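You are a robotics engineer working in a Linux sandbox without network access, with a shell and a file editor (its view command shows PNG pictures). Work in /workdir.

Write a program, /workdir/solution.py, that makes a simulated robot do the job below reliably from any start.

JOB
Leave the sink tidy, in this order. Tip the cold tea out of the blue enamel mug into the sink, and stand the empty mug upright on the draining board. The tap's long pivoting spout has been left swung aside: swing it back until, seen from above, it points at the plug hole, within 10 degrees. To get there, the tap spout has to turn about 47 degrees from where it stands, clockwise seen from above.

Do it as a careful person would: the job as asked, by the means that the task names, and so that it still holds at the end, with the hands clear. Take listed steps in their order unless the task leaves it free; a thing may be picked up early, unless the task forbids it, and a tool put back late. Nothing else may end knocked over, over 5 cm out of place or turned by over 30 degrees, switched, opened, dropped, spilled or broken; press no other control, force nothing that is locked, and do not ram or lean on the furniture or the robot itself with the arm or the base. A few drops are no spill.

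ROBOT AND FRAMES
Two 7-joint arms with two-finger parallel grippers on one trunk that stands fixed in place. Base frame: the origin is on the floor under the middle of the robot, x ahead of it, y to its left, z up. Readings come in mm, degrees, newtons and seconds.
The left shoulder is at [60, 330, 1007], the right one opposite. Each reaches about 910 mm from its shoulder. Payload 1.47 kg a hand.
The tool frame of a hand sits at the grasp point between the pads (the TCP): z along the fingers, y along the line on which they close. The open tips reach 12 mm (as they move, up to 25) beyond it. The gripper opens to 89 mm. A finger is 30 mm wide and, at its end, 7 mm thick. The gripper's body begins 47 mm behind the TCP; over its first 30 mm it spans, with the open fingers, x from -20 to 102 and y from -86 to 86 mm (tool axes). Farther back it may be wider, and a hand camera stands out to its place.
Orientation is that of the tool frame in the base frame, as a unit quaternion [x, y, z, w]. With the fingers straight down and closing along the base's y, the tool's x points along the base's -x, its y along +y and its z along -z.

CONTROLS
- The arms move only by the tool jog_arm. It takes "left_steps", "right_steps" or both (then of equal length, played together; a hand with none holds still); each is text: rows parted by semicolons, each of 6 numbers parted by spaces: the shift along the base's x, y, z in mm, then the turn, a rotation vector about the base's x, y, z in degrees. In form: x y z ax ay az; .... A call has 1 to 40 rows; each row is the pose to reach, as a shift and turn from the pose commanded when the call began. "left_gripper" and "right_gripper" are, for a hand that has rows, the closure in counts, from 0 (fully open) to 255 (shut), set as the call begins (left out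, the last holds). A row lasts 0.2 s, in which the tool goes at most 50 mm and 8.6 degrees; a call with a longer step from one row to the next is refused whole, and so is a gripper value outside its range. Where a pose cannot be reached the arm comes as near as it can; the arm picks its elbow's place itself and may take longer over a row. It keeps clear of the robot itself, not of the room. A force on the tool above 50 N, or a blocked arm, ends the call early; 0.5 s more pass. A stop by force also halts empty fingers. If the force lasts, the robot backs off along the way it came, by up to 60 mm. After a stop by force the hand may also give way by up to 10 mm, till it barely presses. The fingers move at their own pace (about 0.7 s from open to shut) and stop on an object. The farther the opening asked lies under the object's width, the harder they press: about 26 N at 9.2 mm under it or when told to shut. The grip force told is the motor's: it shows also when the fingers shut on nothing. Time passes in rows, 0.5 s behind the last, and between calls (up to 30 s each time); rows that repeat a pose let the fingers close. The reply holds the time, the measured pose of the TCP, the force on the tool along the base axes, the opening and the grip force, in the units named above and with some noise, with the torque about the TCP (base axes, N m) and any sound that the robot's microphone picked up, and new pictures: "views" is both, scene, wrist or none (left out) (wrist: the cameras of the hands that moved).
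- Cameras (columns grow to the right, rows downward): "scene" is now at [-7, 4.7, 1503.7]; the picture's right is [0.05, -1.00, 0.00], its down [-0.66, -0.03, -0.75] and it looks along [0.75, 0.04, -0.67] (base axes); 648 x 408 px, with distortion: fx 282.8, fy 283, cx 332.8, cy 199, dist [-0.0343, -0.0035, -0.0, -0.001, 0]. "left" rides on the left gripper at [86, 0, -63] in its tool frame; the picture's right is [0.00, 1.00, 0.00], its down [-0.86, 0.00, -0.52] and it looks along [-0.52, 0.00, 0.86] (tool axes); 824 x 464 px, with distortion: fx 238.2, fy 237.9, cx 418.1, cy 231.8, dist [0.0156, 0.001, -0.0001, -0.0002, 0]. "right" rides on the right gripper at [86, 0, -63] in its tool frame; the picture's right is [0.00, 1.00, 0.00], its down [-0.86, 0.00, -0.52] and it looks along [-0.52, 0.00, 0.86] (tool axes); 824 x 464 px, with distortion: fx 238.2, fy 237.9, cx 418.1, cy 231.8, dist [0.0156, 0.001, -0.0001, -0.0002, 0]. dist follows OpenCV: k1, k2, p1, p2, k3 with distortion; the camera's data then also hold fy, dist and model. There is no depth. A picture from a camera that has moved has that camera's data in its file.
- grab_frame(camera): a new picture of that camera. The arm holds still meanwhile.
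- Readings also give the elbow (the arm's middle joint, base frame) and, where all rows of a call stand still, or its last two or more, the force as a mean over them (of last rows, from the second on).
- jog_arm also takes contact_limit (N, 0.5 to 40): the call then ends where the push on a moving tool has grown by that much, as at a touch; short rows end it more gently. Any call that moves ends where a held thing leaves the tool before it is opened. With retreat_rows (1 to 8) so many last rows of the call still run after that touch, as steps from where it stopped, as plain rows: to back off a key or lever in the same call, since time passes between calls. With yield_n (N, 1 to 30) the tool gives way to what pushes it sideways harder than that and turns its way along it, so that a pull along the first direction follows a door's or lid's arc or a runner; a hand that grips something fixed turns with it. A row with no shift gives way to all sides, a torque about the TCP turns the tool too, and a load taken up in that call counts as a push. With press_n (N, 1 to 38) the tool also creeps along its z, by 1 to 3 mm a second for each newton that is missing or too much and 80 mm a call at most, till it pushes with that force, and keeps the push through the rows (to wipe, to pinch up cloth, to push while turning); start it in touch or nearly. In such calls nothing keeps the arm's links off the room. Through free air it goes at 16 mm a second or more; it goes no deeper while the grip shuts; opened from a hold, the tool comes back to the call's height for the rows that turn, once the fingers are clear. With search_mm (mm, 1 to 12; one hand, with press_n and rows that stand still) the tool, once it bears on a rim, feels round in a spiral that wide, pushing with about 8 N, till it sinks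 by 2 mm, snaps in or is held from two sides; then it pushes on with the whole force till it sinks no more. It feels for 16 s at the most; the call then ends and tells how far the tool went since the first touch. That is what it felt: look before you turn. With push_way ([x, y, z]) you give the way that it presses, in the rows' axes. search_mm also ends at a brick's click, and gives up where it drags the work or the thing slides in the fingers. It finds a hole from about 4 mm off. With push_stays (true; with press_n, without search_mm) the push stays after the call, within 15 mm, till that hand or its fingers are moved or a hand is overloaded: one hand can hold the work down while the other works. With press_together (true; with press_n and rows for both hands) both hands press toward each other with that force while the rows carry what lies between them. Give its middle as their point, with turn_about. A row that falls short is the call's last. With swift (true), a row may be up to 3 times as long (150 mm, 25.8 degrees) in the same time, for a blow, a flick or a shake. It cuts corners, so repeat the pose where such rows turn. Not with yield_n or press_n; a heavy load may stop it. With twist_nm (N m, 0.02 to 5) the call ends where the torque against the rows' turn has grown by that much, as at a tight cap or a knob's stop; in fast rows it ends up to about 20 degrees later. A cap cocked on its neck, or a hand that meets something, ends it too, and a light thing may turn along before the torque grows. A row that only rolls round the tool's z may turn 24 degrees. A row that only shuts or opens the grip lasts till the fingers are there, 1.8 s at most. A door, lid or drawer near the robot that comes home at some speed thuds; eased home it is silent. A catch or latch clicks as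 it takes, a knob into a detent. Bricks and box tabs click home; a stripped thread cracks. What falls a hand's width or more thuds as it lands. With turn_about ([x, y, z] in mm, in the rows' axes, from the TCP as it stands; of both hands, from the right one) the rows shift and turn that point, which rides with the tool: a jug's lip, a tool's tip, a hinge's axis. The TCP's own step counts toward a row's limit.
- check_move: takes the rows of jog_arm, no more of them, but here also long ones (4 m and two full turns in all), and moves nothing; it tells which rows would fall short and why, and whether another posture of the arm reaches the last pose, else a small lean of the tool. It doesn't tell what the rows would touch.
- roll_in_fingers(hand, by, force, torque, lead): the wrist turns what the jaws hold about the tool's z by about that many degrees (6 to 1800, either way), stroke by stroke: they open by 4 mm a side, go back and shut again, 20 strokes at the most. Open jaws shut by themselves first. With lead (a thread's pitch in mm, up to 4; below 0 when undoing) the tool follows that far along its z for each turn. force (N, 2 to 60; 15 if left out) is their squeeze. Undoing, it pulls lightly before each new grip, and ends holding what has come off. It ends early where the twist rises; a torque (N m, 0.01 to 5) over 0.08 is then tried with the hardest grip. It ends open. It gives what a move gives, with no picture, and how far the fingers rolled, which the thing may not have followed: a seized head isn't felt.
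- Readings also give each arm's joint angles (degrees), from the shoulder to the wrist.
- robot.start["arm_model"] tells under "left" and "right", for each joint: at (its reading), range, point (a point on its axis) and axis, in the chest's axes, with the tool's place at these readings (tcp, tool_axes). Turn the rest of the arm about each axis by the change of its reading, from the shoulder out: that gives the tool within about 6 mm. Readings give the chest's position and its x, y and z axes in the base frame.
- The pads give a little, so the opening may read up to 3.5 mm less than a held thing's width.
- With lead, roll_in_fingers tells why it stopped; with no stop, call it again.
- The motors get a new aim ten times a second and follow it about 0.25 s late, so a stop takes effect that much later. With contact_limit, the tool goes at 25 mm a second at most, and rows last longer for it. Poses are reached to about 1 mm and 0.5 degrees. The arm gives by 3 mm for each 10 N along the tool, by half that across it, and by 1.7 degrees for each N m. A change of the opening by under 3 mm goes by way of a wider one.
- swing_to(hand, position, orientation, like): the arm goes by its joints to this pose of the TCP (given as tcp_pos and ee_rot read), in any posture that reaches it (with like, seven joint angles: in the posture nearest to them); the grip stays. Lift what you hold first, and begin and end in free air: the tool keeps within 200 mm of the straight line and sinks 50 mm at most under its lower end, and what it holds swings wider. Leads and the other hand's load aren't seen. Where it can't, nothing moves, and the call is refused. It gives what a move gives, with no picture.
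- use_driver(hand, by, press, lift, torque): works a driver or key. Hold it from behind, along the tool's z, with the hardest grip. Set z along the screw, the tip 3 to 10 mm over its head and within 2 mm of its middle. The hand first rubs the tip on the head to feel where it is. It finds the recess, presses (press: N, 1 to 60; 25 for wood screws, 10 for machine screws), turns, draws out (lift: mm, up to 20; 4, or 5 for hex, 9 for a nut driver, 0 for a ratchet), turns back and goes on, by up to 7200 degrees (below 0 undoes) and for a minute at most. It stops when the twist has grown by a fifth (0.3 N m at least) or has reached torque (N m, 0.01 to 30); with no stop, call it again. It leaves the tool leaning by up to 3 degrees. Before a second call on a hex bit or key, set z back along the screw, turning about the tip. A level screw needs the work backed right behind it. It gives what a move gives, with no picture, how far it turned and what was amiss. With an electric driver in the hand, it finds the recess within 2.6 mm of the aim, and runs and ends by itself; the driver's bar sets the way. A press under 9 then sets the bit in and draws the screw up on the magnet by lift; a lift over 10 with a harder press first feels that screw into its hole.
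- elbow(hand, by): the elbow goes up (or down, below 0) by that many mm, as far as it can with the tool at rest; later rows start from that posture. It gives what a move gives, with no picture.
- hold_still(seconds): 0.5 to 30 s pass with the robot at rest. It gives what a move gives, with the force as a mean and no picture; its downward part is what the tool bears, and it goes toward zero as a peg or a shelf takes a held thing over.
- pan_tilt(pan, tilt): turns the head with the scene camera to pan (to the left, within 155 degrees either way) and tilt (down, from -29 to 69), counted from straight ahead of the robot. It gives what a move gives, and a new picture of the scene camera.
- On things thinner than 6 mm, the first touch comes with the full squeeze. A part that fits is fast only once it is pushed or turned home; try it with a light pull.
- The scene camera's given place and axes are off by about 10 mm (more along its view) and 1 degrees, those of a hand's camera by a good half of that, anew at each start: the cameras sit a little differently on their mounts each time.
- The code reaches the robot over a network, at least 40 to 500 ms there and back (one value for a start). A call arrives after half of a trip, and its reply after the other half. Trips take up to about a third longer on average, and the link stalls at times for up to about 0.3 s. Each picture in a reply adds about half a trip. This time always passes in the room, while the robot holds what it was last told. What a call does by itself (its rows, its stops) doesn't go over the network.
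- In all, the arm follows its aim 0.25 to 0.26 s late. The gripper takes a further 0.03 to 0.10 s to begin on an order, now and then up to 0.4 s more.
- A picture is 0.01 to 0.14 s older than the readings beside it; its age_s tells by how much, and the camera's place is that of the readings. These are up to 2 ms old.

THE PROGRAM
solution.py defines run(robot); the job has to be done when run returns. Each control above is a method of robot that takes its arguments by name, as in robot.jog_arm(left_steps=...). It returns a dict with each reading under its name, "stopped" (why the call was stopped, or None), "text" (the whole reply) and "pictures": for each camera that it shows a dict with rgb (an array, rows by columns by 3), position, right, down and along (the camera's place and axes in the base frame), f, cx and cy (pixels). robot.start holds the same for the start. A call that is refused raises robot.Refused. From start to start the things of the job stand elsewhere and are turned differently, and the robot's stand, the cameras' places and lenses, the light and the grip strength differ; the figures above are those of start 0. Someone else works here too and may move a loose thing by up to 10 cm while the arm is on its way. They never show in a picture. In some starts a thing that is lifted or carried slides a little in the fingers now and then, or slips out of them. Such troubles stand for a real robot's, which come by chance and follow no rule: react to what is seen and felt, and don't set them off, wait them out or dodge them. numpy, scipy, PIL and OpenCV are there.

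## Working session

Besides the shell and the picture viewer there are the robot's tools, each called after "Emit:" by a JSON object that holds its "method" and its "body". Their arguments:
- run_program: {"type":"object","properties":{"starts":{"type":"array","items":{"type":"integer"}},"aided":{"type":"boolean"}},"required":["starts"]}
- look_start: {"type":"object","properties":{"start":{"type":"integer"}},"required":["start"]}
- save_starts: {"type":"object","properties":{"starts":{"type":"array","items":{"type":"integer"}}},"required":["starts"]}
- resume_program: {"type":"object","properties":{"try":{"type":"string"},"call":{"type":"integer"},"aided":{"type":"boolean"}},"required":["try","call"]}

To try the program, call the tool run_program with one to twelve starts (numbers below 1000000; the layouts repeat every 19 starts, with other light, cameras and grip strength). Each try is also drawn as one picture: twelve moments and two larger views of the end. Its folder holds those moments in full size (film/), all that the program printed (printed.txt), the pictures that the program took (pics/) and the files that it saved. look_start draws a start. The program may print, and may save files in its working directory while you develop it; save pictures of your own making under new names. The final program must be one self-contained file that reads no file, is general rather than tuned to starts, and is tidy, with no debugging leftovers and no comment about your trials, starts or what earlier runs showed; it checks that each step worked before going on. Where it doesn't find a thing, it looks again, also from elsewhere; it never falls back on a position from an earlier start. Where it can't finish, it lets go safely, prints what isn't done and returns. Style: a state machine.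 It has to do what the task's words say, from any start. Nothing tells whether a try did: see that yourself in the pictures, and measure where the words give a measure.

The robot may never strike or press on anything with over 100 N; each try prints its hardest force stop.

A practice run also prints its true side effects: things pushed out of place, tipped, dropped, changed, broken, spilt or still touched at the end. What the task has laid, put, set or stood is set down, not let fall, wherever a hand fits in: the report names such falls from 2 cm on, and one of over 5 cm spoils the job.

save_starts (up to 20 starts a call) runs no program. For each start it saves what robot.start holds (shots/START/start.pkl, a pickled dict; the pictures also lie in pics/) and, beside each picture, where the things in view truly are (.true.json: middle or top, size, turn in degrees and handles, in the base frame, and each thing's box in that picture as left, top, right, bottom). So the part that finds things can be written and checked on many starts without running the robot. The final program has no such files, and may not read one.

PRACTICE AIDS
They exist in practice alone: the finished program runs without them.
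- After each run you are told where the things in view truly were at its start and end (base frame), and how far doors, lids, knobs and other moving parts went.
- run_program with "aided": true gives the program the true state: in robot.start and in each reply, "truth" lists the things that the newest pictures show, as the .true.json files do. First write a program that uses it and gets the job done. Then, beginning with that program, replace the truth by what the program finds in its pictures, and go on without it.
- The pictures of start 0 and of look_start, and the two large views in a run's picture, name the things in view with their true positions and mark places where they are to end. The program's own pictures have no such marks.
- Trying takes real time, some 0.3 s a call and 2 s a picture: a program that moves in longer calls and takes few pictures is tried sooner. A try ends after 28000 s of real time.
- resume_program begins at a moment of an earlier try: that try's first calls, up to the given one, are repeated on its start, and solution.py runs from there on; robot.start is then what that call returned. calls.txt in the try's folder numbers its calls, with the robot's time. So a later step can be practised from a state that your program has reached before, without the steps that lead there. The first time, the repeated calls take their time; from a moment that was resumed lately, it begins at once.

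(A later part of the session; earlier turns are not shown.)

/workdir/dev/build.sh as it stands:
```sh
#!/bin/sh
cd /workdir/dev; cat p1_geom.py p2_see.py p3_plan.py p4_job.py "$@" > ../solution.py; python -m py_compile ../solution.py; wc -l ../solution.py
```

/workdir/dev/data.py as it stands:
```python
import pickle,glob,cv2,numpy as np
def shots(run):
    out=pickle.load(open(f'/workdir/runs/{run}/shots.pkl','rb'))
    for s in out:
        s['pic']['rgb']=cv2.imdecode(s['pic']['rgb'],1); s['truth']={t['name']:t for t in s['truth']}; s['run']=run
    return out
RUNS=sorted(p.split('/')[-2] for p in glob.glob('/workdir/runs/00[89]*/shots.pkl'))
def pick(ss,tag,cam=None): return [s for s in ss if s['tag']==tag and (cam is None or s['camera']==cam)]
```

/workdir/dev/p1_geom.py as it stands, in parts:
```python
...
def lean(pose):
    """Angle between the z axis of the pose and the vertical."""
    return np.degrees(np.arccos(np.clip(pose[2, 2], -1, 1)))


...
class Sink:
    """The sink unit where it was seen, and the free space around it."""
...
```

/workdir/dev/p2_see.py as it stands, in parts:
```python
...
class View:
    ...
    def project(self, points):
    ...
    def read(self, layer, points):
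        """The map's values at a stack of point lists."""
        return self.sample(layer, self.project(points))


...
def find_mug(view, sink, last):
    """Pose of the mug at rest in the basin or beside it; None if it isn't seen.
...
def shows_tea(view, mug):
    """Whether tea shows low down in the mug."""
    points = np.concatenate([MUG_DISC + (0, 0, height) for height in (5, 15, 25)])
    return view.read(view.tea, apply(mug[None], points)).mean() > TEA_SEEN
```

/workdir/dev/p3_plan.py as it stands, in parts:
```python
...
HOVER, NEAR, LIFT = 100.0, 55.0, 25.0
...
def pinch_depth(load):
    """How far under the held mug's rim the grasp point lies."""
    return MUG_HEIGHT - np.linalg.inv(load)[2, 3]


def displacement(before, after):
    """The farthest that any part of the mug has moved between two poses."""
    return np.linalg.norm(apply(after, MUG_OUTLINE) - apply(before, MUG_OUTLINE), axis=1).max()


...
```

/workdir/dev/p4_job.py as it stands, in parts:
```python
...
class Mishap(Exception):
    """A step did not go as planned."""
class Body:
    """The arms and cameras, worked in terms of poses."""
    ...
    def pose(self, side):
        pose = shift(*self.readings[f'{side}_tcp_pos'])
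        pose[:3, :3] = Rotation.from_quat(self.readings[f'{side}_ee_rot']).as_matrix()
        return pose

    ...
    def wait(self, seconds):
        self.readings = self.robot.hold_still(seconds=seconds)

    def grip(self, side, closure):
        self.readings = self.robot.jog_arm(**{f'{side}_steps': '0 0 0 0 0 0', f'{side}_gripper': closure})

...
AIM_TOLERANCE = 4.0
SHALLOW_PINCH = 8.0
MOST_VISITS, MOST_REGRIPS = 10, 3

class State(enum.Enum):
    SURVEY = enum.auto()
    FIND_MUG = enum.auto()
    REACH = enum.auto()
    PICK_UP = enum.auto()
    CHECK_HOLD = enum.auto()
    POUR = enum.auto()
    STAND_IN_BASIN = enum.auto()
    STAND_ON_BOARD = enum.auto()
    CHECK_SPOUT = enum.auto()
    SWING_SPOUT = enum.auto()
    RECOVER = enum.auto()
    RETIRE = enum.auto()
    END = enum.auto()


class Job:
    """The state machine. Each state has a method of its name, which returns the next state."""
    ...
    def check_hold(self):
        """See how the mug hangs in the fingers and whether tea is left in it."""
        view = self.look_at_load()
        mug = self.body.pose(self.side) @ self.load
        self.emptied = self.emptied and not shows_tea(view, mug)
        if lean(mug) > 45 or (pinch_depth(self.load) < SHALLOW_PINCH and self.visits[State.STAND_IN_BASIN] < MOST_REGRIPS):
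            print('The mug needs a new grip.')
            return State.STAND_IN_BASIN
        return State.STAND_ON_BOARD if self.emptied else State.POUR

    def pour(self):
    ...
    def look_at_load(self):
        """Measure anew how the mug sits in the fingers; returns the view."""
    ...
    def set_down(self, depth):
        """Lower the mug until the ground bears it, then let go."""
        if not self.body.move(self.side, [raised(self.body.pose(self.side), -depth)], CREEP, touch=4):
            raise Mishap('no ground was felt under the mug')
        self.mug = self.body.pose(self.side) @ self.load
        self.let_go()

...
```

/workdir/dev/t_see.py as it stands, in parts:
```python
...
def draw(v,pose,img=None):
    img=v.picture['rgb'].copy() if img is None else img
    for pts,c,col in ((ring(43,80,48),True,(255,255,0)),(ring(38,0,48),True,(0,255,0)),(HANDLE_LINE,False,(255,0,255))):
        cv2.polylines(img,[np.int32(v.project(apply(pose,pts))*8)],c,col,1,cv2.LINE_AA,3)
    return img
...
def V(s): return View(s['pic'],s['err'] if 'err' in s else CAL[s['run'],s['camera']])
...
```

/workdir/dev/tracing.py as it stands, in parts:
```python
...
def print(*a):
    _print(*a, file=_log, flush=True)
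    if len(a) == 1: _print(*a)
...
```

Emit:
{"method": "run_program", "body": {"starts": [110,111,112,113,114,115,116,117,118,119,120,121], "aided": false}}

```text
start 110: the program ran to its end; ended at 125 s after 56 calls; force stops 0; side effects: none; picture: runs/013_start110/film.png
truly, at the start (base frame, mm): enamel mug middle [726.0, 159.0, 680.0], turned -64.0 degrees; steel sink middle [597.0, 25.0, 762.0], turned -90.0 degrees; draining board top [525.0, -305.0, 794.0], turned -90.0 degrees; tap spout middle [695.0, 42.0, 961.0], turned to 40.0 degrees (shut 0.0, open 40.0)
truly, at the end (base frame, mm): enamel mug middle [532.0, -286.0, 834.0], turned -91.0 degrees; steel sink middle [597.0, 25.0, 762.0], turned -90.0 degrees; draining board top [525.0, -305.0, 794.0], turned -90.0 degrees; tap spout middle [707.0, 108.0, 961.0], turned to -6.2 degrees (shut 0.0, open 40.0)
truly, parts that move: tap spout turns from 0 (shut) to 40 (open) degrees: 40 at the start, -6.2 to 40 on the way, -6.2 at the end; tap lever turns from 0 (shut) to 80 (open) degrees: -0 at the start, -0 to -0 on the way, -0 at the end; sink drawer slides from 0 (shut) to 330 (open) mm: 0 at the start, 0 to 0 on the way, 0 at the end; hand gel pump slides from 0 (shut) to 12 (open) mm: -0 at the start, -0 to -0 on the way, -0 at the end; foam soap pump slides from 0 (shut) to 14 (open) mm: -0 at the start, -0 to -0 on the way, -0 at the end
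The sink is tidy.

start 111: the program ran to its end; ended at 124 s after 56 calls; force stops 0; side effects: none; picture: runs/013_start111/film.png
truly, at the start (base frame, mm): enamel mug middle [627.0, 71.0, 680.0], turned 127.0 degrees; steel sink middle [647.0, -25.0, 762.0], turned -90.0 degrees; draining board top [575.0, -355.0, 794.0], turned -90.0 degrees; tap spout middle [745.0, -8.0, 961.0], turned to 40.0 degrees (shut 0.0, open 40.0)
truly, at the end (base frame, mm): enamel mug middle [503.0, -279.0, 834.0], turned 88.0 degrees; steel sink middle [647.0, -25.0, 762.0], turned -90.0 degrees; draining board top [575.0, -355.0, 794.0], turned -90.0 degrees; tap spout middle [754.0, 53.0, 961.0], turned to -2.4 degrees (shut 0.0, open 40.0)
truly, parts that move: tap spout turns from 0 (shut) to 40 (open) degrees: 40 at the start, -2.4 to 40.2 on the way, -2.4 at the end; tap lever turns from 0 (shut) to 80 (open) degrees: -0 at the start, -0 to -0 on the way, -0 at the end; sink drawer slides from 0 (shut) to 330 (open) mm: 0 at the start, 0 to 0 on the way, 0 at the end; centre sink door turns from 0 (shut) to 100 (open) degrees: 0 at the start, 0 to 0 on the way, 0 at the end; hand gel pump slides from 0 (shut) to 12 (open) mm: -0 at the start, -0 to -0 on the way, -0 at the end; foam soap pump slides from 0 (shut) to 14 (open) mm: -0 at the start, -0 to -0 on the way, -0 at the end
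The sink is tidy.

start 112: the program ran to its end; ended at 146 s after 57 calls; force stops 0; side effects: none; picture: runs/013_start112/film.png
truly, at the start (base frame, mm): enamel mug middle [651.0, 275.0, 680.0], turned 100.0 degrees; steel sink middle [647.0, 25.0, 762.0], turned -90.0 degrees; draining board top [575.0, -305.0, 794.0], turned -90.0 degrees; tap spout middle [745.0, 42.0, 961.0], turned to 40.0 degrees (shut 0.0, open 40.0)
truly, at the end (base frame, mm): enamel mug middle [548.0, -259.0, 834.0], turned 45.0 degrees; steel sink middle [647.0, 25.0, 762.0], turned -90.0 degrees; draining board top [575.0, -305.0, 794.0], turned -90.0 degrees; tap spout middle [756.0, 107.0, 961.0], turned to -5.3 degrees (shut 0.0, open 40.0)
truly, parts that move: tap spout turns from 0 (shut) to 40 (open) degrees: 40 at the start, -5.3 to 40 on the way, -5.3 at the end; tap lever turns from 0 (shut) to 80 (open) degrees: -0 at the start, -0 to -0 on the way, -0 at the end; sink drawer slides from 0 (shut) to 330 (open) mm: 0 at the start, 0 to 0 on the way, 0 at the end; hand gel pump slides from 0 (shut) to 12 (open) mm: -0 at the start, -0 to -0 on the way, -0 at the end; foam soap pump slides from 0 (shut) to 14 (open) mm: -0 at the start, -0 to -0 on the way, -0 at the end
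The sink is tidy.

start 113: the program ran to its end; ended at 132 s after 56 calls; force stops 0; side effects: none; picture: runs/013_start113/film.png
truly, at the start (base frame, mm): enamel mug middle [699.0, 184.0, 680.0], turned -4.0 degrees; steel sink middle [647.0, -25.0, 762.0], turned -90.0 degrees; draining board top [575.0, -355.0, 794.0], turned -90.0 degrees; tap spout middle [745.0, -8.0, 961.0], turned to 40.0 degrees (shut 0.0, open 40.0)
truly, at the end (base frame, mm): enamel mug middle [513.0, -288.0, 834.0], turned -41.0 degrees; steel sink middle [647.0, -25.0, 762.0], turned -90.0 degrees; draining board top [575.0, -355.0, 794.0], turned -90.0 degrees; tap spout middle [757.0, 58.0, 961.0], turned to -6.1 degrees (shut 0.0, open 40.0)
truly, parts that move: tap spout turns from 0 (shut) to 40 (open) degrees: 40 at the start, -6.1 to 40 on the way, -6.1 at the end; tap lever turns from 0 (shut) to 80 (open) degrees: -0 at the start, -0 to -0 on the way, -0 at the end; sink drawer slides from 0 (shut) to 330 (open) mm: 0 at the start, 0 to 0 on the way, 0 at the end; hand gel pump slides from 0 (shut) to 12 (open) mm: -0 at the start, -0 to -0 on the way, -0 at the end; foam soap pump slides from 0 (shut) to 14 (open) mm: -0 at the start, -0 to -0 on the way, -0 at the end
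The sink is tidy.

start 114: the program ran to its end; ended at 129 s after 57 calls; force stops 0; side effects: none; picture: runs/013_start114/film.png
truly, at the start (base frame, mm): enamel mug middle [737.0, 24.0, 680.0], turned -168.0 degrees; steel sink middle [647.0, 25.0, 762.0], turned -90.0 degrees; draining board top [575.0, -305.0, 794.0], turned -90.0 degrees; tap spout middle [745.0, 42.0, 961.0], turned to 40.0 degrees (shut 0.0, open 40.0)
truly, at the end (base frame, mm): enamel mug middle [565.0, -274.0, 834.0], turned -176.0 degrees; steel sink middle [647.0, 25.0, 762.0], turned -90.0 degrees; draining board top [575.0, -305.0, 794.0], turned -90.0 degrees; tap spout middle [756.0, 106.0, 961.0], turned to -4.8 degrees (shut 0.0, open 40.0)
truly, parts that move: tap spout turns from 0 (shut) to 40 (open) degrees: 40 at the start, -4.8 to 40 on the way, -4.8 at the end; tap lever turns from 0 (shut) to 80 (open) degrees: -0 at the start, -0 to -0 on the way, -0 at the end; sink drawer slides from 0 (shut) to 330 (open) mm: 0 at the start, 0 to 0 on the way, 0 at the end; hand gel pump slides from 0 (shut) to 12 (open) mm: -0 at the start, -0 to -0 on the way, -0 at the end; foam soap pump slides from 0 (shut) to 14 (open) mm: -0 at the start, -0 to -0 on the way, -0 at the end
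The sink is tidy.

start 115: the program ran to its end; ended at 143 s after 58 calls; force stops 0; side effects: none; picture: runs/013_start115/film.png
truly, at the start (base frame, mm): enamel mug middle [678.0, 94.0, 680.0], turned -14.0 degrees; steel sink middle [647.0, 75.0, 762.0], turned -90.0 degrees; draining board top [575.0, -255.0, 794.0], turned -90.0 degrees; tap spout middle [745.0, 92.0, 961.0], turned to 40.0 degrees (shut 0.0, open 40.0)
truly, at the end (base frame, mm): enamel mug middle [582.0, -263.0, 834.0], turned -46.0 degrees; steel sink middle [647.0, 75.0, 762.0], turned -90.0 degrees; draining board top [575.0, -255.0, 794.0], turned -90.0 degrees; tap spout middle [756.0, 156.0, 961.0], turned to -4.8 degrees (shut 0.0, open 40.0)
truly, parts that move: tap spout turns from 0 (shut) to 40 (open) degrees: 40 at the start, -4.8 to 40 on the way, -4.8 at the end; tap lever turns from 0 (shut) to 80 (open) degrees: -0 at the start, -0 to -0 on the way, -0 at the end; sink drawer slides from 0 (shut) to 330 (open) mm: 0 at the start, 0 to 0 on the way, 0 at the end; hand gel pump slides from 0 (shut) to 12 (open) mm: -0 at the start, -0 to -0 on the way, -0 at the end; foam soap pump slides from 0 (shut) to 14 (open) mm: -0 at the start, -0 to -0 on the way, -0 at the end
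The sink is tidy.

start 116: the program ran to its end; ended at 128 s after 56 calls; force stops 0; side effects: none; picture: runs/013_start116/film.png
truly, at the start (base frame, mm): enamel mug middle [483.0, 250.0, 680.0], turned 3.0 degrees; steel sink middle [647.0, 25.0, 762.0], turned -90.0 degrees; draining board top [575.0, -305.0, 794.0], turned -90.0 degrees; tap spout middle [745.0, 42.0, 961.0], turned to 40.0 degrees (shut 0.0, open 40.0)
truly, at the end (base frame, mm): enamel mug middle [586.0, -322.0, 834.0], turned -48.0 degrees; steel sink middle [647.0, 25.0, 762.0], turned -90.0 degrees; draining board top [575.0, -305.0, 794.0], turned -90.0 degrees; tap spout middle [756.0, 106.0, 961.0], turned to -4.9 degrees (shut 0.0, open 40.0)
truly, parts that move: tap spout turns from 0 (shut) to 40 (open) degrees: 40 at the start, -4.9 to 40 on the way, -4.9 at the end; tap lever turns from 0 (shut) to 80 (open) degrees: -0 at the start, -0 to -0 on the way, -0 at the end; stickered sink door turns from 0 (shut) to 88 (open) degrees: 0 at the start, 0 to 0 on the way, 0 at the end; centre sink door turns from 0 (shut) to 100 (open) degrees: 0 at the start, 0 to 0 on the way, 0 at the end; sink drawer slides from 0 (shut) to 330 (open) mm: 0 at the start, 0 to 0 on the way, 0 at the end; hand gel pump slides from 0 (shut) to 12 (open) mm: -0 at the start, -0 to -0 on the way, -0 at the end; foam soap pump slides from 0 (shut) to 14 (open) mm: -0 at the start, -0 to -0 on the way, -0 at the end
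The sink is tidy.

start 117: the program ran to its end; ended at 122 s after 56 calls; force stops 0; side effects: none; picture: runs/013_start117/film.png
truly, at the start (base frame, mm): enamel mug middle [553.0, 11.0, 680.0], turned 69.0 degrees; steel sink middle [597.0, 25.0, 762.0], turned -90.0 degrees; draining board top [525.0, -305.0, 794.0], turned -90.0 degrees; tap spout middle [695.0, 42.0, 961.0], turned to 40.0 degrees (shut 0.0, open 40.0)
truly, at the end (base frame, mm): enamel mug middle [531.0, -299.0, 834.0], turned 29.0 degrees; steel sink middle [597.0, 25.0, 762.0], turned -90.0 degrees; draining board top [525.0, -305.0, 794.0], turned -90.0 degrees; tap spout middle [706.0, 106.0, 961.0], turned to -4.9 degrees (shut 0.0, open 40.0)
truly, parts that move: tap spout turns from 0 (shut) to 40 (open) degrees: 40 at the start, -4.9 to 40 on the way, -4.9 at the end; tap lever turns from 0 (shut) to 80 (open) degrees: -0 at the start, -0 to -0 on the way, -0 at the end; sink drawer slides from 0 (shut) to 330 (open) mm: 0 at the start, 0 to 0 on the way, 0 at the end; centre sink door turns from 0 (shut) to 100 (open) degrees: 0 at the start, 0 to 0 on the way, 0 at the end; hand gel pump slides from 0 (shut) to 12 (open) mm: -0 at the start, -0 to -0 on the way, -0 at the end; foam soap pump slides from 0 (shut) to 14 (open) mm: -0 at the start, -0 to -0 on the way, -0 at the end
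The sink is tidy.

start 118: the program ran to its end; ended at 200 s after 80 calls; force stops 0; side effects: none; picture: runs/013_start118/film.png
truly, at the start (base frame, mm): enamel mug middle [480.0, 143.0, 680.0], turned 175.0 degrees; steel sink middle [597.0, -25.0, 762.0], turned -90.0 degrees; draining board top [525.0, -355.0, 794.0], turned -90.0 degrees; tap spout middle [695.0, -8.0, 961.0], turned to 40.0 degrees (shut 0.0, open 40.0)
truly, at the end (base frame, mm): enamel mug middle [445.0, -296.0, 834.0], turned 180.0 degrees; steel sink middle [597.0, -25.0, 762.0], turned -90.0 degrees; draining board top [525.0, -355.0, 794.0], turned -90.0 degrees; tap spout middle [707.0, 58.0, 961.0], turned to -6.2 degrees (shut 0.0, open 40.0); hand gel pump middle [814.0, -379.0, 1019.0], slid to -0.0 (shut 0.0, open 12.0)
truly, parts that move: tap spout turns from 0 (shut) to 40 (open) degrees: 40 at the start, -6.2 to 40 on the way, -6.2 at the end; hand gel pump slides from 0 (shut) to 12 (open) mm: -0 at the start, -0 to -0 on the way, -0 at the end; tap lever turns from 0 (shut) to 80 (open) degrees: -0 at the start, -0 to -0 on the way, -0 at the end; stickered sink door turns from 0 (shut) to 88 (open) degrees: 0 at the start, 0 to 0 on the way, 0 at the end; sink drawer slides from 0 (shut) to 330 (open) mm: 0 at the start, 0 to 0 on the way, 0 at the end; centre sink door turns from 0 (shut) to 100 (open) degrees: 0 at the start, 0 to 0 on the way, 0 at the end; foam soap pump slides from 0 (shut) to 14 (open) mm: -0 at the start, -0 to -0 on the way, -0 at the end
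The mug needs a new grip.
The sink is tidy.

start 119: the program ran to its end; ended at 132 s after 57 calls; force stops 0; side effects: none; picture: runs/013_start119/film.png
truly, at the start (base frame, mm): enamel mug middle [597.0, -73.0, 680.0], turned -59.0 degrees; steel sink middle [647.0, -25.0, 762.0], turned -90.0 degrees; draining board top [575.0, -355.0, 794.0], turned -90.0 degrees; tap spout middle [745.0, -8.0, 961.0], turned to 40.0 degrees (shut 0.0, open 40.0)
truly, at the end (base frame, mm): enamel mug middle [579.0, -376.0, 834.0], turned -90.0 degrees; steel sink middle [647.0, -25.0, 762.0], turned -90.0 degrees; draining board top [575.0, -355.0, 794.0], turned -90.0 degrees; tap spout middle [756.0, 57.0, 961.0], turned to -5.4 degrees (shut 0.0, open 40.0)
truly, parts that move: tap spout turns from 0 (shut) to 40 (open) degrees: 40 at the start, -5.4 to 40 on the way, -5.4 at the end; tap lever turns from 0 (shut) to 80 (open) degrees: -0 at the start, -0 to -0 on the way, -0 at the end; sink drawer slides from 0 (shut) to 330 (open) mm: 0 at the start, 0 to 0 on the way, 0 at the end; centre sink door turns from 0 (shut) to 100 (open) degrees: 0 at the start, 0 to 0 on the way, 0 at the end; hand gel pump slides from 0 (shut) to 12 (open) mm: -0 at the start, -0 to -0 on the way, -0 at the end; foam soap pump slides from 0 (shut) to 14 (open) mm: -0 at the start, -0 to -0 on the way, -0 at the end
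The sink is tidy.

start 120: the program ran to its end; ended at 225 s after 102 calls; force stops 0; side effects: none; picture: runs/013_start120/film.png
truly, at the start (base frame, mm): enamel mug middle [657.0, -30.0, 680.0], turned -32.0 degrees; steel sink middle [647.0, -25.0, 762.0], turned -90.0 degrees; draining board top [575.0, -355.0, 794.0], turned -90.0 degrees; tap spout middle [745.0, -8.0, 961.0], turned to 40.0 degrees (shut 0.0, open 40.0)
truly, at the end (base frame, mm): enamel mug middle [519.0, -295.0, 834.0], turned -13.0 degrees; steel sink middle [647.0, -25.0, 762.0], turned -90.0 degrees; draining board top [575.0, -355.0, 794.0], turned -90.0 degrees; tap spout middle [756.0, 55.0, 961.0], turned to -4.3 degrees (shut 0.0, open 40.0)
truly, parts that move: tap spout turns from 0 (shut) to 40 (open) degrees: 40 at the start, -4.3 to 40 on the way, -4.3 at the end; tap lever turns from 0 (shut) to 80 (open) degrees: -0 at the start, -0 to -0 on the way, -0 at the end; sink drawer slides from 0 (shut) to 330 (open) mm: 0 at the start, 0 to 0 on the way, 0 at the end; centre sink door turns from 0 (shut) to 100 (open) degrees: 0 at the start, 0 to 0 on the way, 0 at the end; hand gel pump slides from 0 (shut) to 12 (open) mm: -0 at the start, -0 to -0 on the way, -0 at the end; foam soap pump slides from 0 (shut) to 14 (open) mm: -0 at the start, -0 to -0 on the way, -0 at the end
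The mug needs a new grip.
The sink is tidy.

start 121: the program ran to its end; ended at 152 s after 56 calls; force stops 0; side effects: none; picture: runs/013_start121/film.png
truly, at the start (base frame, mm): enamel mug middle [760.0, 299.0, 680.0], turned 69.0 degrees; steel sink middle [697.0, 25.0, 762.0], turned -90.0 degrees; draining board top [625.0, -305.0, 794.0], turned -90.0 degrees; tap spout middle [795.0, 42.0, 961.0], turned to 40.0 degrees (shut 0.0, open 40.0)
truly, at the end (base frame, mm): enamel mug middle [567.0, -231.0, 834.0], turned 28.0 degrees; steel sink middle [697.0, 25.0, 762.0], turned -90.0 degrees; draining board top [625.0, -305.0, 794.0], turned -90.0 degrees; tap spout middle [805.0, 105.0, 961.0], turned to -4.0 degrees (shut 0.0, open 40.0)
truly, parts that move: tap spout turns from 0 (shut) to 40 (open) degrees: 40 at the start, -4 to 42 on the way, -4 at the end; tap lever turns from 0 (shut) to 80 (open) degrees: -0 at the start, -0 to -0 on the way, -0 at the end; sink drawer slides from 0 (shut) to 330 (open) mm: 0 at the start, 0 to 0 on the way, 0 at the end; hand gel pump slides from 0 (shut) to 12 (open) mm: -0 at the start, -0 to -0 on the way, -0 at the end; foam soap pump slides from 0 (shut) to 14 (open) mm: -0 at the start, -0 to -0 on the way, -0 at the end
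The sink is tidy.
```

```bash
cd /workdir/runs; grep -v 'find_mug\|touch\|mount' 013_start120/trace.txt | cut -c1-150; echo; grep -h 'held\|==\|grip' 013_start118/trace.txt | cut -c1-150; grep -h 'swing\|spout\|touch' 013_start121/trace.txt 013_start111/trace.txt| cut -c1-150
```

```text
   0.0 == SURVEY
       find_sink #3 [616.1 161.9] 1.0 [1.65] cpu 0.2
       find_sink #4 [617.9 144.7] 0.7 [1.27] cpu 0.1
       find_spout #4 192.1 off 45.0  cpu 0.0
  14.8 == FIND_MUG
  17.8 == REACH
       plan_grasp #5 right margin 36 slant 20 facing 35  cpu 2.8
  39.8 == PICK_UP
       find_held_mug #9 [655.9 -33.1 679.9] lean 2 depth 18 slant 22 moved 5 w 46.7 [0.77] cpu 0.3
  47.4 == CHECK_HOLD
       find_held_mug #10 [661.7 -32.  678.9] lean 4 depth -6 slant 24 moved 31 w 10.1 [0.87] cpu 0.3
The mug needs a new grip.
  47.4 == STAND_IN_BASIN
       find_held_mug #11 [627.6  14.3 710.9] lean 3 depth -5 slant 26 moved 7 w 9.7 [0.89] cpu 0.2
  59.8 == FIND_MUG
  68.0 == REACH
       plan_grasp #12 left margin 36 slant 20 facing -27  cpu 2.2
  88.8 == PICK_UP
       find_held_mug #16 [637.6  27.7 680.7] lean 2 depth 21 slant 18 moved 6 w 47.1 [0.83] cpu 0.3
  96.3 == CHECK_HOLD
       find_held_mug #17 [638.2  26.1 703.5] lean 1 depth 20 slant 21 moved 5 w 9.5 [0.85] cpu 0.3
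  96.3 == POUR
       find_held_mug #18 [619.  232.2 753.5] lean 11 depth 19 slant 10 moved 15 w 8.4 [0.92] cpu 0.3
 116.3 == CHECK_HOLD
       find_held_mug #19 [617.5 232.5 752.4] lean 10 depth 17 slant 11 moved 3 w 7.9 [0.9] cpu 0.3
       shows_tea #19 False 0.00  cpu 0.0
 116.3 == STAND_ON_BOARD
 116.3 == STAND_IN_BASIN
       find_held_mug #20 [565.3  17.5 715.3] lean 1 depth 19 slant 11 moved 3 w 7.9 [0.89] cpu 0.3
 130.5 == FIND_MUG
 139.4 == REACH
       plan_grasp #21 left margin 36 slant 20 facing -35  cpu 1.3
 158.4 == PICK_UP
       find_held_mug #25 [562.1  14.1 679.6] lean 1 depth 19 slant 19 moved 2 w 46.9 [0.82] cpu 0.3
 166.6 == CHECK_HOLD
       find_held_mug #26 [562.9  13.9 702.4] lean 2 depth 19 slant 18 moved 7 w 9.6 [0.82] cpu 0.2
       shows_tea #26 False 0.00  cpu 0.0
 166.6 == STAND_ON_BOARD
       find_held_mug #27 [ 523.8 -297.3  876.5] lean 1 depth 20 slant 18 moved 1 w 9.9 [0.85] cpu 0.2
 184.0 == FIND_MUG
 192.1 == CHECK_SPOUT
       find_sink #29 [618.5 144.7] 0.6 [1.28] cpu 0.1
       find_spout #29 191.4 off 44.4  cpu 0.0
 195.5 == SWING_SPOUT
       plan_swing #29 left margin 34  cpu 0.1
 216.7 == CHECK_SPOUT
       find_sink #30 [618.2 145.2] 0.5 [1.27] cpu 0.1
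       find_spout #30 147.2 off 0.2  cpu 0.0
 218.9 == FIND_MUG
 221.0 == RETIRE
The sink is tidy.

   0.0 == SURVEY
  17.1 == FIND_MUG
  20.4 == REACH
  43.4 == PICK_UP
       find_held_mug #9 [479.6 144.2 680.3] lean 2 depth 21 slant 22 moved 5 w 46.8 [0.75] cpu 0.3
  52.2 == CHECK_HOLD
       find_held_mug #10 [481.2 140.5 678.9] lean 4 depth -11 slant 25 moved 35 w 9.9 [0.92] cpu 0.3
The mug needs a new grip.
  52.2 == STAND_IN_BASIN
       find_held_mug #11 [489.9  30.4 742.5] lean 5 depth -13 slant 23 moved 8 w 8.6 [0.96] cpu 0.3
  68.2 == FIND_MUG
  77.1 == REACH
 100.5 == PICK_UP
       find_held_mug #16 [494.3  27.5 679.8] lean 1 depth 19 slant 20 moved 3 w 47.3 [0.76] cpu 0.3
 108.9 == CHECK_HOLD
       find_held_mug #17 [496.3  27.1 703.8] lean 1 depth 19 slant 20 moved 2 w 9.3 [0.83] cpu 0.2
 108.9 == POUR
       find_held_mug #18 [545.1 244.1 749.9] lean 6 depth 20 slant 14 moved 9 w 9.1 [0.84] cpu 0.2
 130.2 == CHECK_HOLD
       find_held_mug #19 [544.5 243.6 748. ] lean 9 depth 18 slant 11 moved 5 w 8.1 [0.89] cpu 0.3
 130.2 == STAND_ON_BOARD
       find_held_mug #20 [ 447.4 -292.5  874.7] lean 3 depth 19 slant 8 moved 5 w 8.1 [0.87] cpu 0.3
 152.5 == FIND_MUG
 162.9 == CHECK_SPOUT
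 167.0 == SWING_SPOUT
 190.2 == CHECK_SPOUT
 192.7 == FIND_MUG
 195.1 == RETIRE
       find_spout #4 191.4 off 44.8  cpu 0.0
       touch False [748.  247.7 700.5] left [-0.  -0.5 -0.5] [0.4, -0.7, -0.8]
       touch True [ 524.6 -260.6  853.4] left [  0.8   0.6 -24.7] [0.1, -0.7, 0.0]
       find_spout #15 191.9 off 45.1  cpu 0.0
       plan_swing #15 left margin 36  cpu 0.2
       touch False [753.6  27.7 968.8] left [-0.   3.1 -2. ] [0.0, -0.1, -0.3]
       touch False [771.4 126.2 966.2] left [ 0.  -1.1  0.5] [-0.2, 0.5, 0.4]
       find_spout #16 147.2 off 0.7  cpu 0.0
       find_spout #4 190.3 off 43.3  cpu 0.0
       touch False [622.1  22.7 700.3] left [-0.4  0.9 -0.3] [0.4, -0.7, 0.3]
       touch True [ 471.3 -312.4  854.9] left [  0.    0.  -25.7] [-0.1, 0.7, 0.1]
       find_spout #15 192.8 off 46.0  cpu 0.0
       plan_swing #15 left margin 35  cpu 0.1
       touch False [696.2 -20.2 967.4] left [ 0.9  1.4 -0.6] [1.1, 1.1, 0.9]
       touch False [713.5  76.6 966.1] left [0.8 0.6 0.6] [-0.8, -1.2, 0.5]
       find_spout #16 147.0 off 0.3  cpu 0.0
```

```bash
cd /workdir/runs; for r in 01[0-3]_start*; do echo -n "$r: "; awk '/==/{s=substr($3,1,7)} /find_held_mug/{for(i=1;i<=NF;i++){if($i=="lean")l=$(i+1); if($i=="depth")d=$(i+1); if($i=="moved")m=$(i+1)}; printf "%s d%s/l%s/m%s  ", s,d,l,m}' $r/trace.txt | cut -c1-200; echo; done | grep -v '^$' | grep -v 011_
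```

```text
010_start0: 
010_start11: 
010_start16: 
012_start100: PICK_UP d22/l1/m3  CHECK_H d19/l3/m9  POUR d20/l3/m5  CHECK_H d20/l3/m2  STAND_O d21/l1/m3  
012_start101: PICK_UP d20/l2/m4  CHECK_H d15/l4/m8  POUR d14/l1/m4  CHECK_H d14/l2/m2  STAND_O d15/l1/m4  
012_start102: PICK_UP d21/l1/m3  CHECK_H d4/l4/m25  STAND_I d5/l1/m4  PICK_UP d21/l0/m4  CHECK_H d20/l4/m6  POUR d20/l6/m9  CHECK_H d21/l10/m6  STAND_O d20/l2/m4  
012_start103: PICK_UP d20/l4/m6  CHECK_H d20/l3/m5  POUR d21/l0/m2  CHECK_H d21/l0/m2  STAND_O d22/l1/m2  
012_start104: PICK_UP d20/l1/m2  CHECK_H d20/l1/m9  POUR d20/l3/m4  CHECK_H d20/l3/m1  STAND_O d21/l1/m1  
012_start105: PICK_UP d20/l2/m4  CHECK_H d22/l3/m8  POUR d19/l2/m4  CHECK_H d20/l1/m2  STAND_O d21/l1/m3  
012_start106: PICK_UP d14/l2/m7  CHECK_H d12/l4/m11  POUR d14/l1/m4  CHECK_H d19/l5/m8  STAND_O d16/l1/m4  
012_start107: PICK_UP d19/l0/m3  CHECK_H d20/l2/m5  POUR d19/l2/m3  CHECK_H d21/l1/m3  STAND_O d20/l1/m3  
012_start108: PICK_UP d19/l2/m5  CHECK_H d18/l4/m10  POUR d15/l2/m7  CHECK_H d15/l2/m4  STAND_O d13/l1/m4  
012_start109: PICK_UP d18/l3/m6  CHECK_H d14/l4/m10  POUR d12/l2/m5  CHECK_H d12/l3/m2  STAND_O d10/l2/m4  
013_start110: PICK_UP d19/l1/m6  CHECK_H d19/l3/m8  POUR d18/l2/m5  CHECK_H d20/l3/m4  STAND_O d21/l1/m2  
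013_start111: PICK_UP d18/l0/m4  CHECK_H d19/l1/m4  POUR d19/l1/m3  CHECK_H d19/l2/m1  STAND_O d20/l2/m4  
013_start112: PICK_UP d20/l0/m2  CHECK_H d20/l1/m3  POUR d20/l1/m3  CHECK_H d20/l1/m2  STAND_O d21/l1/m2  
013_start113: PICK_UP d21/l1/m5  CHECK_H d21/l1/m7  POUR d21/l1/m1  CHECK_H d21/l0/m1  STAND_O d20/l2/m4  
013_start114: PICK_UP d19/l2/m3  CHECK_H d21/l2/m5  POUR d20/l2/m2  CHECK_H d20/l3/m4  STAND_O d21/l2/m3  
013_start115: PICK_UP d18/l3/m7  CHECK_H d15/l1/m6  POUR d15/l0/m2  CHECK_H d15/l2/m4  STAND_O d14/l0/m2  
013_start116: PICK_UP d21/l1/m5  CHECK_H d21/l1/m7  POUR d21/l1/m2  CHECK_H d21/l1/m2  STAND_O d21/l1/m2  
013_start117: PICK_UP d20/l2/m6  CHECK_H d20/l1/m5  POUR d21/l2/m3  CHECK_H d19/l2/m2  STAND_O d20/l1/m2  
013_start118: PICK_UP d21/l2/m5  CHECK_H d-11/l4/m35  STAND_I d-13/l5/m8  PICK_UP d19/l1/m3  CHECK_H d19/l1/m2  POUR d20/l6/m9  CHECK_H d18/l9/m5  STAND_O d19/l3/m5  
013_start119: PICK_UP d19/l2/m3  CHECK_H d13/l3/m10  POUR d13/l0/m2  CHECK_H d15/l2/m4  STAND_O d21/l9/m16  
013_start120: PICK_UP d18/l2/m5  CHECK_H d-6/l4/m31  STAND_I d-5/l3/m7  PICK_UP d21/l2/m6  CHECK_H d20/l1/m5  POUR d19/l11/m15  CHECK_H d17/l10/m3  STAND_I d19/l1/m3  PICK_UP d19/l1/m2  CHECK_H d19/l2/m7  STAND_O d
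013_start121: PICK_UP d20/l2/m3  CHECK_H d20/l2/m6  POUR d19/l1/m1  CHECK_H d19/l1/m1  STAND_O d21/l2/m4  awk: fatal: cannot open file `010_start0/trace.txt' for reading: No such file or directory
awk: fatal: cannot open file `010_start11/trace.txt' for reading: No such file or directory
awk: fatal: cannot open file `010_start16/trace.txt' for reading: No such file or directory
awk: fatal: cannot open file `011_start0/trace.txt' for reading: No such file or directory
awk: fatal: cannot open file `011_start1/trace.txt' for reading: No such file or directory
awk: fatal: cannot open file `011_start2/trace.txt' for reading: No such file or directory
awk: fatal: cannot open file `011_start3/trace.txt' for reading: No such file or directory
awk: fatal: cannot open file `011_start4/trace.txt' for reading: No such file or directory
awk: fatal: cannot open file `011_start5/trace.txt' for reading: No such file or directory
```

```bash
cd /workdir/dev; cp p4_job.py p4_job.v1; cp p3_plan.py p3_plan.v1; cp p2_see.py p2_see.v1; cp p1_geom.py p1_geom.v1
python - <<'EOF'
s=open('p4_job.py').read()
s=s.replace("""    POUR = enum.auto()
""","""    PUT_BACK = enum.auto()
    POUR = enum.auto()
""")
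s=s.replace("""SHALLOW_PINCH = 8.0
""","""SHALLOW_PINCH, MOST_SLIDE = 8.0, 12.0
""")
s=s.replace("""        view = self.look_at_load()
        mug = self.body.pose(self.side) @ self.load
        self.emptied = self.emptied and not shows_tea(view, mug)
        if lean(mug) > 45 or (pinch_depth(self.load) < SHALLOW_PINCH and self.visits[State.STAND_IN_BASIN] < MOST_REGRIPS):
            print('The mug needs a new grip.')
            return State.STAND_IN_BASIN
        return State.STAND_ON_BOARD if self.emptied else State.POUR
""","""        depth_before = pinch_depth(self.load)
        view = self.look_at_load()
        mug, depth = self.body.pose(self.side) @ self.load, pinch_depth(self.load)
        self.emptied = self.emptied and not shows_tea(view, mug)
        if depth < depth_before - MOST_SLIDE and displacement(self.mug, mug) < 1.5 * LIFT and lean(mug) < 12:
            print('The mug slid as it was lifted.')
            return State.PUT_BACK
        if lean(mug) > 45 or (depth < SHALLOW_PINCH and self.visits[State.STAND_IN_BASIN] < MOST_REGRIPS):
            print('The mug needs a new grip.')
            return State.STAND_IN_BASIN
        return State.STAND_ON_BOARD if self.emptied else State.POUR

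    def put_back(self):
        \"\"\"Set the mug down where it stood, to take hold of it anew.\"\"\"
        self.set_down(2 * LIFT)
        return State.FIND_MUG
""")
open('p4_job.py','w').write(s)
EOF
cat > drop.py <<'EOF'


# ---- development only: let the mug go once after tipping, to practise the recovery
_move2 = Body.move; _dropped = []
def move(self, side, path, pace, closure=None, touch=None):
    if _state == 'pour' and len(path) == 8 and not _dropped:
        if 'tipped' not in globals():
            globals()['tipped'] = 1
            return _move2(self, side, path, pace)
        k = (3, 3, 4)[int(abs(self.robot.start['left_tcp_pos'][0]) * 10) % 3]; _dropped.append(k)
        _move2(self, side, path[:k], pace); print('       DROP at', 115 - k * 115 / 8); self.grip(side, 0)
        _move2(self, side, path[k:k + 3], pace); self.wait(1); self.grip(side, 255)
        _job.emptied = True
        raise Mishap('injected drop')
    return _move2(self, side, path, pace, closure, touch)
Body.move = move
MOST_VISITS = 5
Job.check_spout = lambda self: State.END
EOF
./build.sh tracing.py drop.py
```

```text
1113 ../solution.py
```

Emit:
{"method": "run_program", "body": {"starts": [0,1,3,4,6,9], "aided": true}}

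```text
start 0: the program ran to its end; ended at 120 s after 54 calls; force stops 0; side effects: mug tipped; mug was dropped, not set down; picture: runs/014_start0/film.png
truly, at the start (base frame, mm): enamel mug middle [737.0, 24.0, 680.0], turned -168.0 degrees; steel sink middle [647.0, 25.0, 762.0], turned -90.0 degrees; draining board top [575.0, -305.0, 794.0], turned -90.0 degrees; tap spout middle [745.0, 42.0, 961.0], turned to 40.0 degrees (shut 0.0, open 40.0)
truly, at the end (base frame, mm): enamel mug middle [539.0, 423.0, 675.0], turned -173.0 degrees; steel sink middle [647.0, 25.0, 762.0], turned -90.0 degrees; draining board top [575.0, -305.0, 794.0], turned -90.0 degrees; tap spout middle [745.0, 42.0, 961.0], turned to 40.0 degrees (shut 0.0, open 40.0)
truly, parts that move: tap spout turns from 0 (shut) to 40 (open) degrees: 40 at the start, 40 to 40 on the way, 40 at the end; tap lever turns from 0 (shut) to 80 (open) degrees: -0 at the start, -0 to -0 on the way, -0 at the end
POUR: injected drop
REACH: there is no room to grip the mug
REACH: there is no room to grip the mug
REACH: there is no room to grip the mug
REACH: there is no room to grip the mug
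Not done: standing it on the draining board; swinging the spout over the plug hole.

start 1: the program ran to its end; ended at 136 s after 64 calls; force stops 0; side effects: none; picture: runs/014_start1/film.png
truly, at the start (base frame, mm): enamel mug middle [678.0, 94.0, 680.0], turned -14.0 degrees; steel sink middle [647.0, 75.0, 762.0], turned -90.0 degrees; draining board top [575.0, -255.0, 794.0], turned -90.0 degrees; tap spout middle [745.0, 92.0, 961.0], turned to 40.0 degrees (shut 0.0, open 40.0)
truly, at the end (base frame, mm): enamel mug middle [543.0, -202.0, 834.0], turned -101.0 degrees; steel sink middle [647.0, 75.0, 762.0], turned -90.0 degrees; draining board top [575.0, -255.0, 794.0], turned -90.0 degrees; tap spout middle [745.0, 92.0, 961.0], turned to 40.0 degrees (shut 0.0, open 40.0); tap lever middle [828.0, 39.0, 928.0], turned to -0.0 degrees (shut 0.0, open 80.0)
truly, parts that move: tap spout turns from 0 (shut) to 40 (open) degrees: 40 at the start, 40 to 40 on the way, 40 at the end; tap lever turns from 0 (shut) to 80 (open) degrees: -0 at the start, -0 to -0 on the way, -0 at the end; sink drawer slides from 0 (shut) to 330 (open) mm: 0 at the start, 0 to 0 on the way, 0 at the end; stickered sink door turns from 0 (shut) to 88 (open) degrees: 0 at the start, 0 to 0 on the way, 0 at the end; hand gel pump slides from 0 (shut) to 12 (open) mm: -0 at the start, -0 to -0 on the way, -0 at the end; foam soap pump slides from 0 (shut) to 14 (open) mm: -0 at the start, -0 to -0 on the way, -0 at the end
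POUR: injected drop

start 3: the program ran to its end; ended at 121 s after 54 calls; force stops 0; side effects: mug tipped; mug was dropped, not set down; picture: runs/014_start3/film.png
truly, at the start (base frame, mm): enamel mug middle [553.0, 11.0, 680.0], turned 69.0 degrees; steel sink middle [597.0, 25.0, 762.0], turned -90.0 degrees; draining board top [525.0, -305.0, 794.0], turned -90.0 degrees; tap spout middle [695.0, 42.0, 961.0], turned to 40.0 degrees (shut 0.0, open 40.0)
truly, at the end (base frame, mm): enamel mug middle [724.0, 262.0, 675.0], turned -76.0 degrees; steel sink middle [597.0, 25.0, 762.0], turned -90.0 degrees; draining board top [525.0, -305.0, 794.0], turned -90.0 degrees; tap spout middle [695.0, 42.0, 961.0], turned to 40.0 degrees (shut 0.0, open 40.0)
truly, parts that move: tap spout turns from 0 (shut) to 40 (open) degrees: 40 at the start, 40 to 40 on the way, 40 at the end; tap lever turns from 0 (shut) to 80 (open) degrees: -0 at the start, -0 to -0 on the way, -0 at the end; sink drawer slides from 0 (shut) to 330 (open) mm: 0 at the start, 0 to 0 on the way, 0 at the end; centre sink door turns from 0 (shut) to 100 (open) degrees: 0 at the start, 0 to 0 on the way, 0 at the end
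POUR: injected drop
REACH: there is no room to grip the mug
REACH: there is no room to grip the mug
REACH: there is no room to grip the mug
REACH: there is no room to grip the mug
Not done: standing it on the draining board; swinging the spout over the plug hole.

start 4: the program ran to its end; ended at 138 s after 64 calls; force stops 0; side effects: none; picture: runs/014_start4/film.png
truly, at the start (base frame, mm): enamel mug middle [480.0, 143.0, 680.0], turned 175.0 degrees; steel sink middle [597.0, -25.0, 762.0], turned -90.0 degrees; draining board top [525.0, -355.0, 794.0], turned -90.0 degrees; tap spout middle [695.0, -8.0, 961.0], turned to 40.0 degrees (shut 0.0, open 40.0)
truly, at the end (base frame, mm): enamel mug middle [478.0, -285.0, 834.0], turned 154.0 degrees; steel sink middle [597.0, -25.0, 762.0], turned -90.0 degrees; draining board top [525.0, -355.0, 794.0], turned -90.0 degrees; tap spout middle [695.0, -8.0, 961.0], turned to 40.0 degrees (shut 0.0, open 40.0); tap lever middle [778.0, -61.0, 928.0], turned to -0.0 degrees (shut 0.0, open 80.0); hand gel pump middle [814.0, -379.0, 1019.0], slid to -0.0 (shut 0.0, open 12.0)
truly, parts that move: tap spout turns from 0 (shut) to 40 (open) degrees: 40 at the start, 40 to 40 on the way, 40 at the end; hand gel pump slides from 0 (shut) to 12 (open) mm: -0 at the start, -0 to -0 on the way, -0 at the end; tap lever turns from 0 (shut) to 80 (open) degrees: -0 at the start, -0 to -0 on the way, -0 at the end; stickered sink door turns from 0 (shut) to 88 (open) degrees: 0 at the start, 0 to 0 on the way, 0 at the end; sink drawer slides from 0 (shut) to 330 (open) mm: 0 at the start, 0 to 0 on the way, 0 at the end; foam soap pump slides from 0 (shut) to 14 (open) mm: -0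 at the start, -0 to -0 on the way, -0 at the end
POUR: injected drop

start 6: the program ran to its end; ended at 151 s after 64 calls; force stops 0; side effects: none; picture: runs/014_start6/film.png
truly, at the start (base frame, mm): enamel mug middle [657.0, -30.0, 680.0], turned -32.0 degrees; steel sink middle [647.0, -25.0, 762.0], turned -90.0 degrees; draining board top [575.0, -355.0, 794.0], turned -90.0 degrees; tap spout middle [745.0, -8.0, 961.0], turned to 40.0 degrees (shut 0.0, open 40.0)
truly, at the end (base frame, mm): enamel mug middle [493.0, -277.0, 834.0], turned 152.0 degrees; steel sink middle [647.0, -25.0, 762.0], turned -90.0 degrees; draining board top [575.0, -355.0, 794.0], turned -90.0 degrees; tap spout middle [745.0, -8.0, 961.0], turned to 40.0 degrees (shut 0.0, open 40.0); tap lever middle [828.0, -61.0, 928.0], turned to -0.0 degrees (shut 0.0, open 80.0)
truly, parts that move: tap spout turns from 0 (shut) to 40 (open) degrees: 40 at the start, 40 to 40 on the way, 40 at the end; tap lever turns from 0 (shut) to 80 (open) degrees: -0 at the start, -0 to -0 on the way, -0 at the end; sink drawer slides from 0 (shut) to 330 (open) mm: 0 at the start, 0 to 0 on the way, 0 at the end; centre sink door turns from 0 (shut) to 100 (open) degrees: 0 at the start, 0 to 0 on the way, 0 at the end; stickered sink door turns from 0 (shut) to 88 (open) degrees: 0 at the start, 0 to 0 on the way, 0 at the end; hand gel pump slides from 0 (shut) to 12 (open) mm: -0 at the start, -0 to -0 on the way, -0 at the end; foam soap pump slides from 0 (shut) to 14 (open) mm: -0 at the start, -0 to -0 on the way, -0 at the end
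POUR: injected drop

start 9: the program ran to its end; ended at 136 s after 63 calls; force stops 0; side effects: none; picture: runs/014_start9/film.png
truly, at the start (base frame, mm): enamel mug middle [629.0, 50.0, 680.0], turned 14.0 degrees; steel sink middle [647.0, 25.0, 762.0], turned -90.0 degrees; draining board top [575.0, -305.0, 794.0], turned -90.0 degrees; tap spout middle [745.0, 42.0, 961.0], turned to 40.0 degrees (shut 0.0, open 40.0)
truly, at the end (base frame, mm): enamel mug middle [591.0, -302.0, 834.0], turned 26.0 degrees; steel sink middle [647.0, 25.0, 762.0], turned -90.0 degrees; draining board top [575.0, -305.0, 794.0], turned -90.0 degrees; tap spout middle [745.0, 42.0, 961.0], turned to 40.0 degrees (shut 0.0, open 40.0); tap lever middle [828.0, -11.0, 928.0], turned to -0.0 degrees (shut 0.0, open 80.0)
truly, parts that move: tap spout turns from 0 (shut) to 40 (open) degrees: 40 at the start, 40 to 40 on the way, 40 at the end; tap lever turns from 0 (shut) to 80 (open) degrees: -0 at the start, -0 to -0 on the way, -0 at the end; sink drawer slides from 0 (shut) to 330 (open) mm: 0 at the start, 0 to 0 on the way, 0 at the end; centre sink door turns from 0 (shut) to 100 (open) degrees: 0 at the start, 0 to 0 on the way, 0 at the end; foam soap pump slides from 0 (shut) to 14 (open) mm: -0 at the start, -0 to -0 on the way, -0 at the end; hand gel pump slides from 0 (shut) to 12 (open) mm: -0 at the start, -0 to -0 on the way, -0 at the end
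POUR: injected drop
```

```bash
cd /workdir/runs; for r in 014_start0 014_start3; do sed -n '/DROP/,$p' $r/trace.txt | cut -c1-170 | head -14; done; grep -A4 DROP 014_start{1,4,6,9}/trace.txt | grep 'DROP\|truth' | cut -c1-150; cd ../dev; cat > t_ly.py <<'EOF'
from t_see import *
ims=[]
for r in sys.argv[1:]:
    ss=shots(r); k=[i for i,s in enumerate(ss) if s['tag']=='find_mug'][1]; s=ss[k]; v=V(s)
    m=find_mug(v,Sink(s['sink']),None); img=draw(v,m) if m is not None else v.picture['rgb'].copy()
    c=v.project(np.array(s['truth']['enamel mug']['centre'])).astype(int); x0,y0=np.clip(c[0]-110,0,604),np.clip(c[1]-80,0,304)
    ims.append(np.vstack([cv2.resize(i[y0:y0+160,x0:x0+220],None,fx=2.8,fy=2.8,interpolation=cv2.INTER_CUBIC) for i in (v.picture['rgb'],img)]))
cv2.imwrite('/tmp/ly.png',np.hstack(ims)[...,::-1])
EOF
OMP_NUM_THREADS=1 python t_ly.py 014_start0 014_start3
```

```text
       DROP at 71.875
POUR: injected drop
  76.8 == RECOVER
  83.8 == FIND_MUG
       truth [539.0, 423.0, 675.0] -173.0 88
       find_mug #12 [555.  428.6 698.9] local [-25.2 239.1 681.6] handle 77 lean 88 axis -171 [0.41, 0.59, 0.1, 0.24] cpu 1.2
  86.4 == REACH
       plan_grasp #12 None  cpu 0.2
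REACH: there is no room to grip the mug
  89.8 == RECOVER
  91.7 == FIND_MUG
       truth [539.0, 423.0, 675.0] -173.0 88
       find_mug #13 [557.  419.9 697.5] local [-24.4 238.2 681.6] handle -77 lean 88 axis -171 [0.37, 0.59, 0.1, 0.25] cpu 1.7
  94.3 == REACH
       DROP at 57.5
POUR: injected drop
  79.8 == RECOVER
  87.4 == FIND_MUG
       truth [724.0, 262.0, 675.0] -76.0 88
       find_mug #12 [725.5 279.5 698.7] local [121.3  71.8 681.6] handle 112 lean 88 axis 11 [0.34, 0.74, 0.06, 0.22] cpu 1.8
  90.0 == REACH
       plan_grasp #12 None  cpu 0.2
REACH: there is no room to grip the mug
  94.0 == RECOVER
  96.0 == FIND_MUG
       truth [724.0, 262.0, 675.0] -76.0 88
       find_mug #13 [725.  279.7 698.7] local [120.6  72.7 681.6] handle 111 lean 88 axis 10 [0.31, 0.74, 0.05, 0.22] cpu 1.7
  98.5 == REACH
014_start1/trace.txt:       DROP at 57.5
014_start1/trace.txt-       truth [504.0, 449.0, 680.0] -2.0 0
014_start4/trace.txt:       DROP at 57.5
014_start4/trace.txt-       truth [585.0, 310.0, 680.0] 173.0 0
014_start6/trace.txt:       DROP at 57.5
014_start6/trace.txt-       truth [525.0, 310.0, 680.0] -32.0 0
014_start9/trace.txt:       DROP at 71.875
014_start9/trace.txt-       truth [521.0, 121.0, 680.0] 68.0 0
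```

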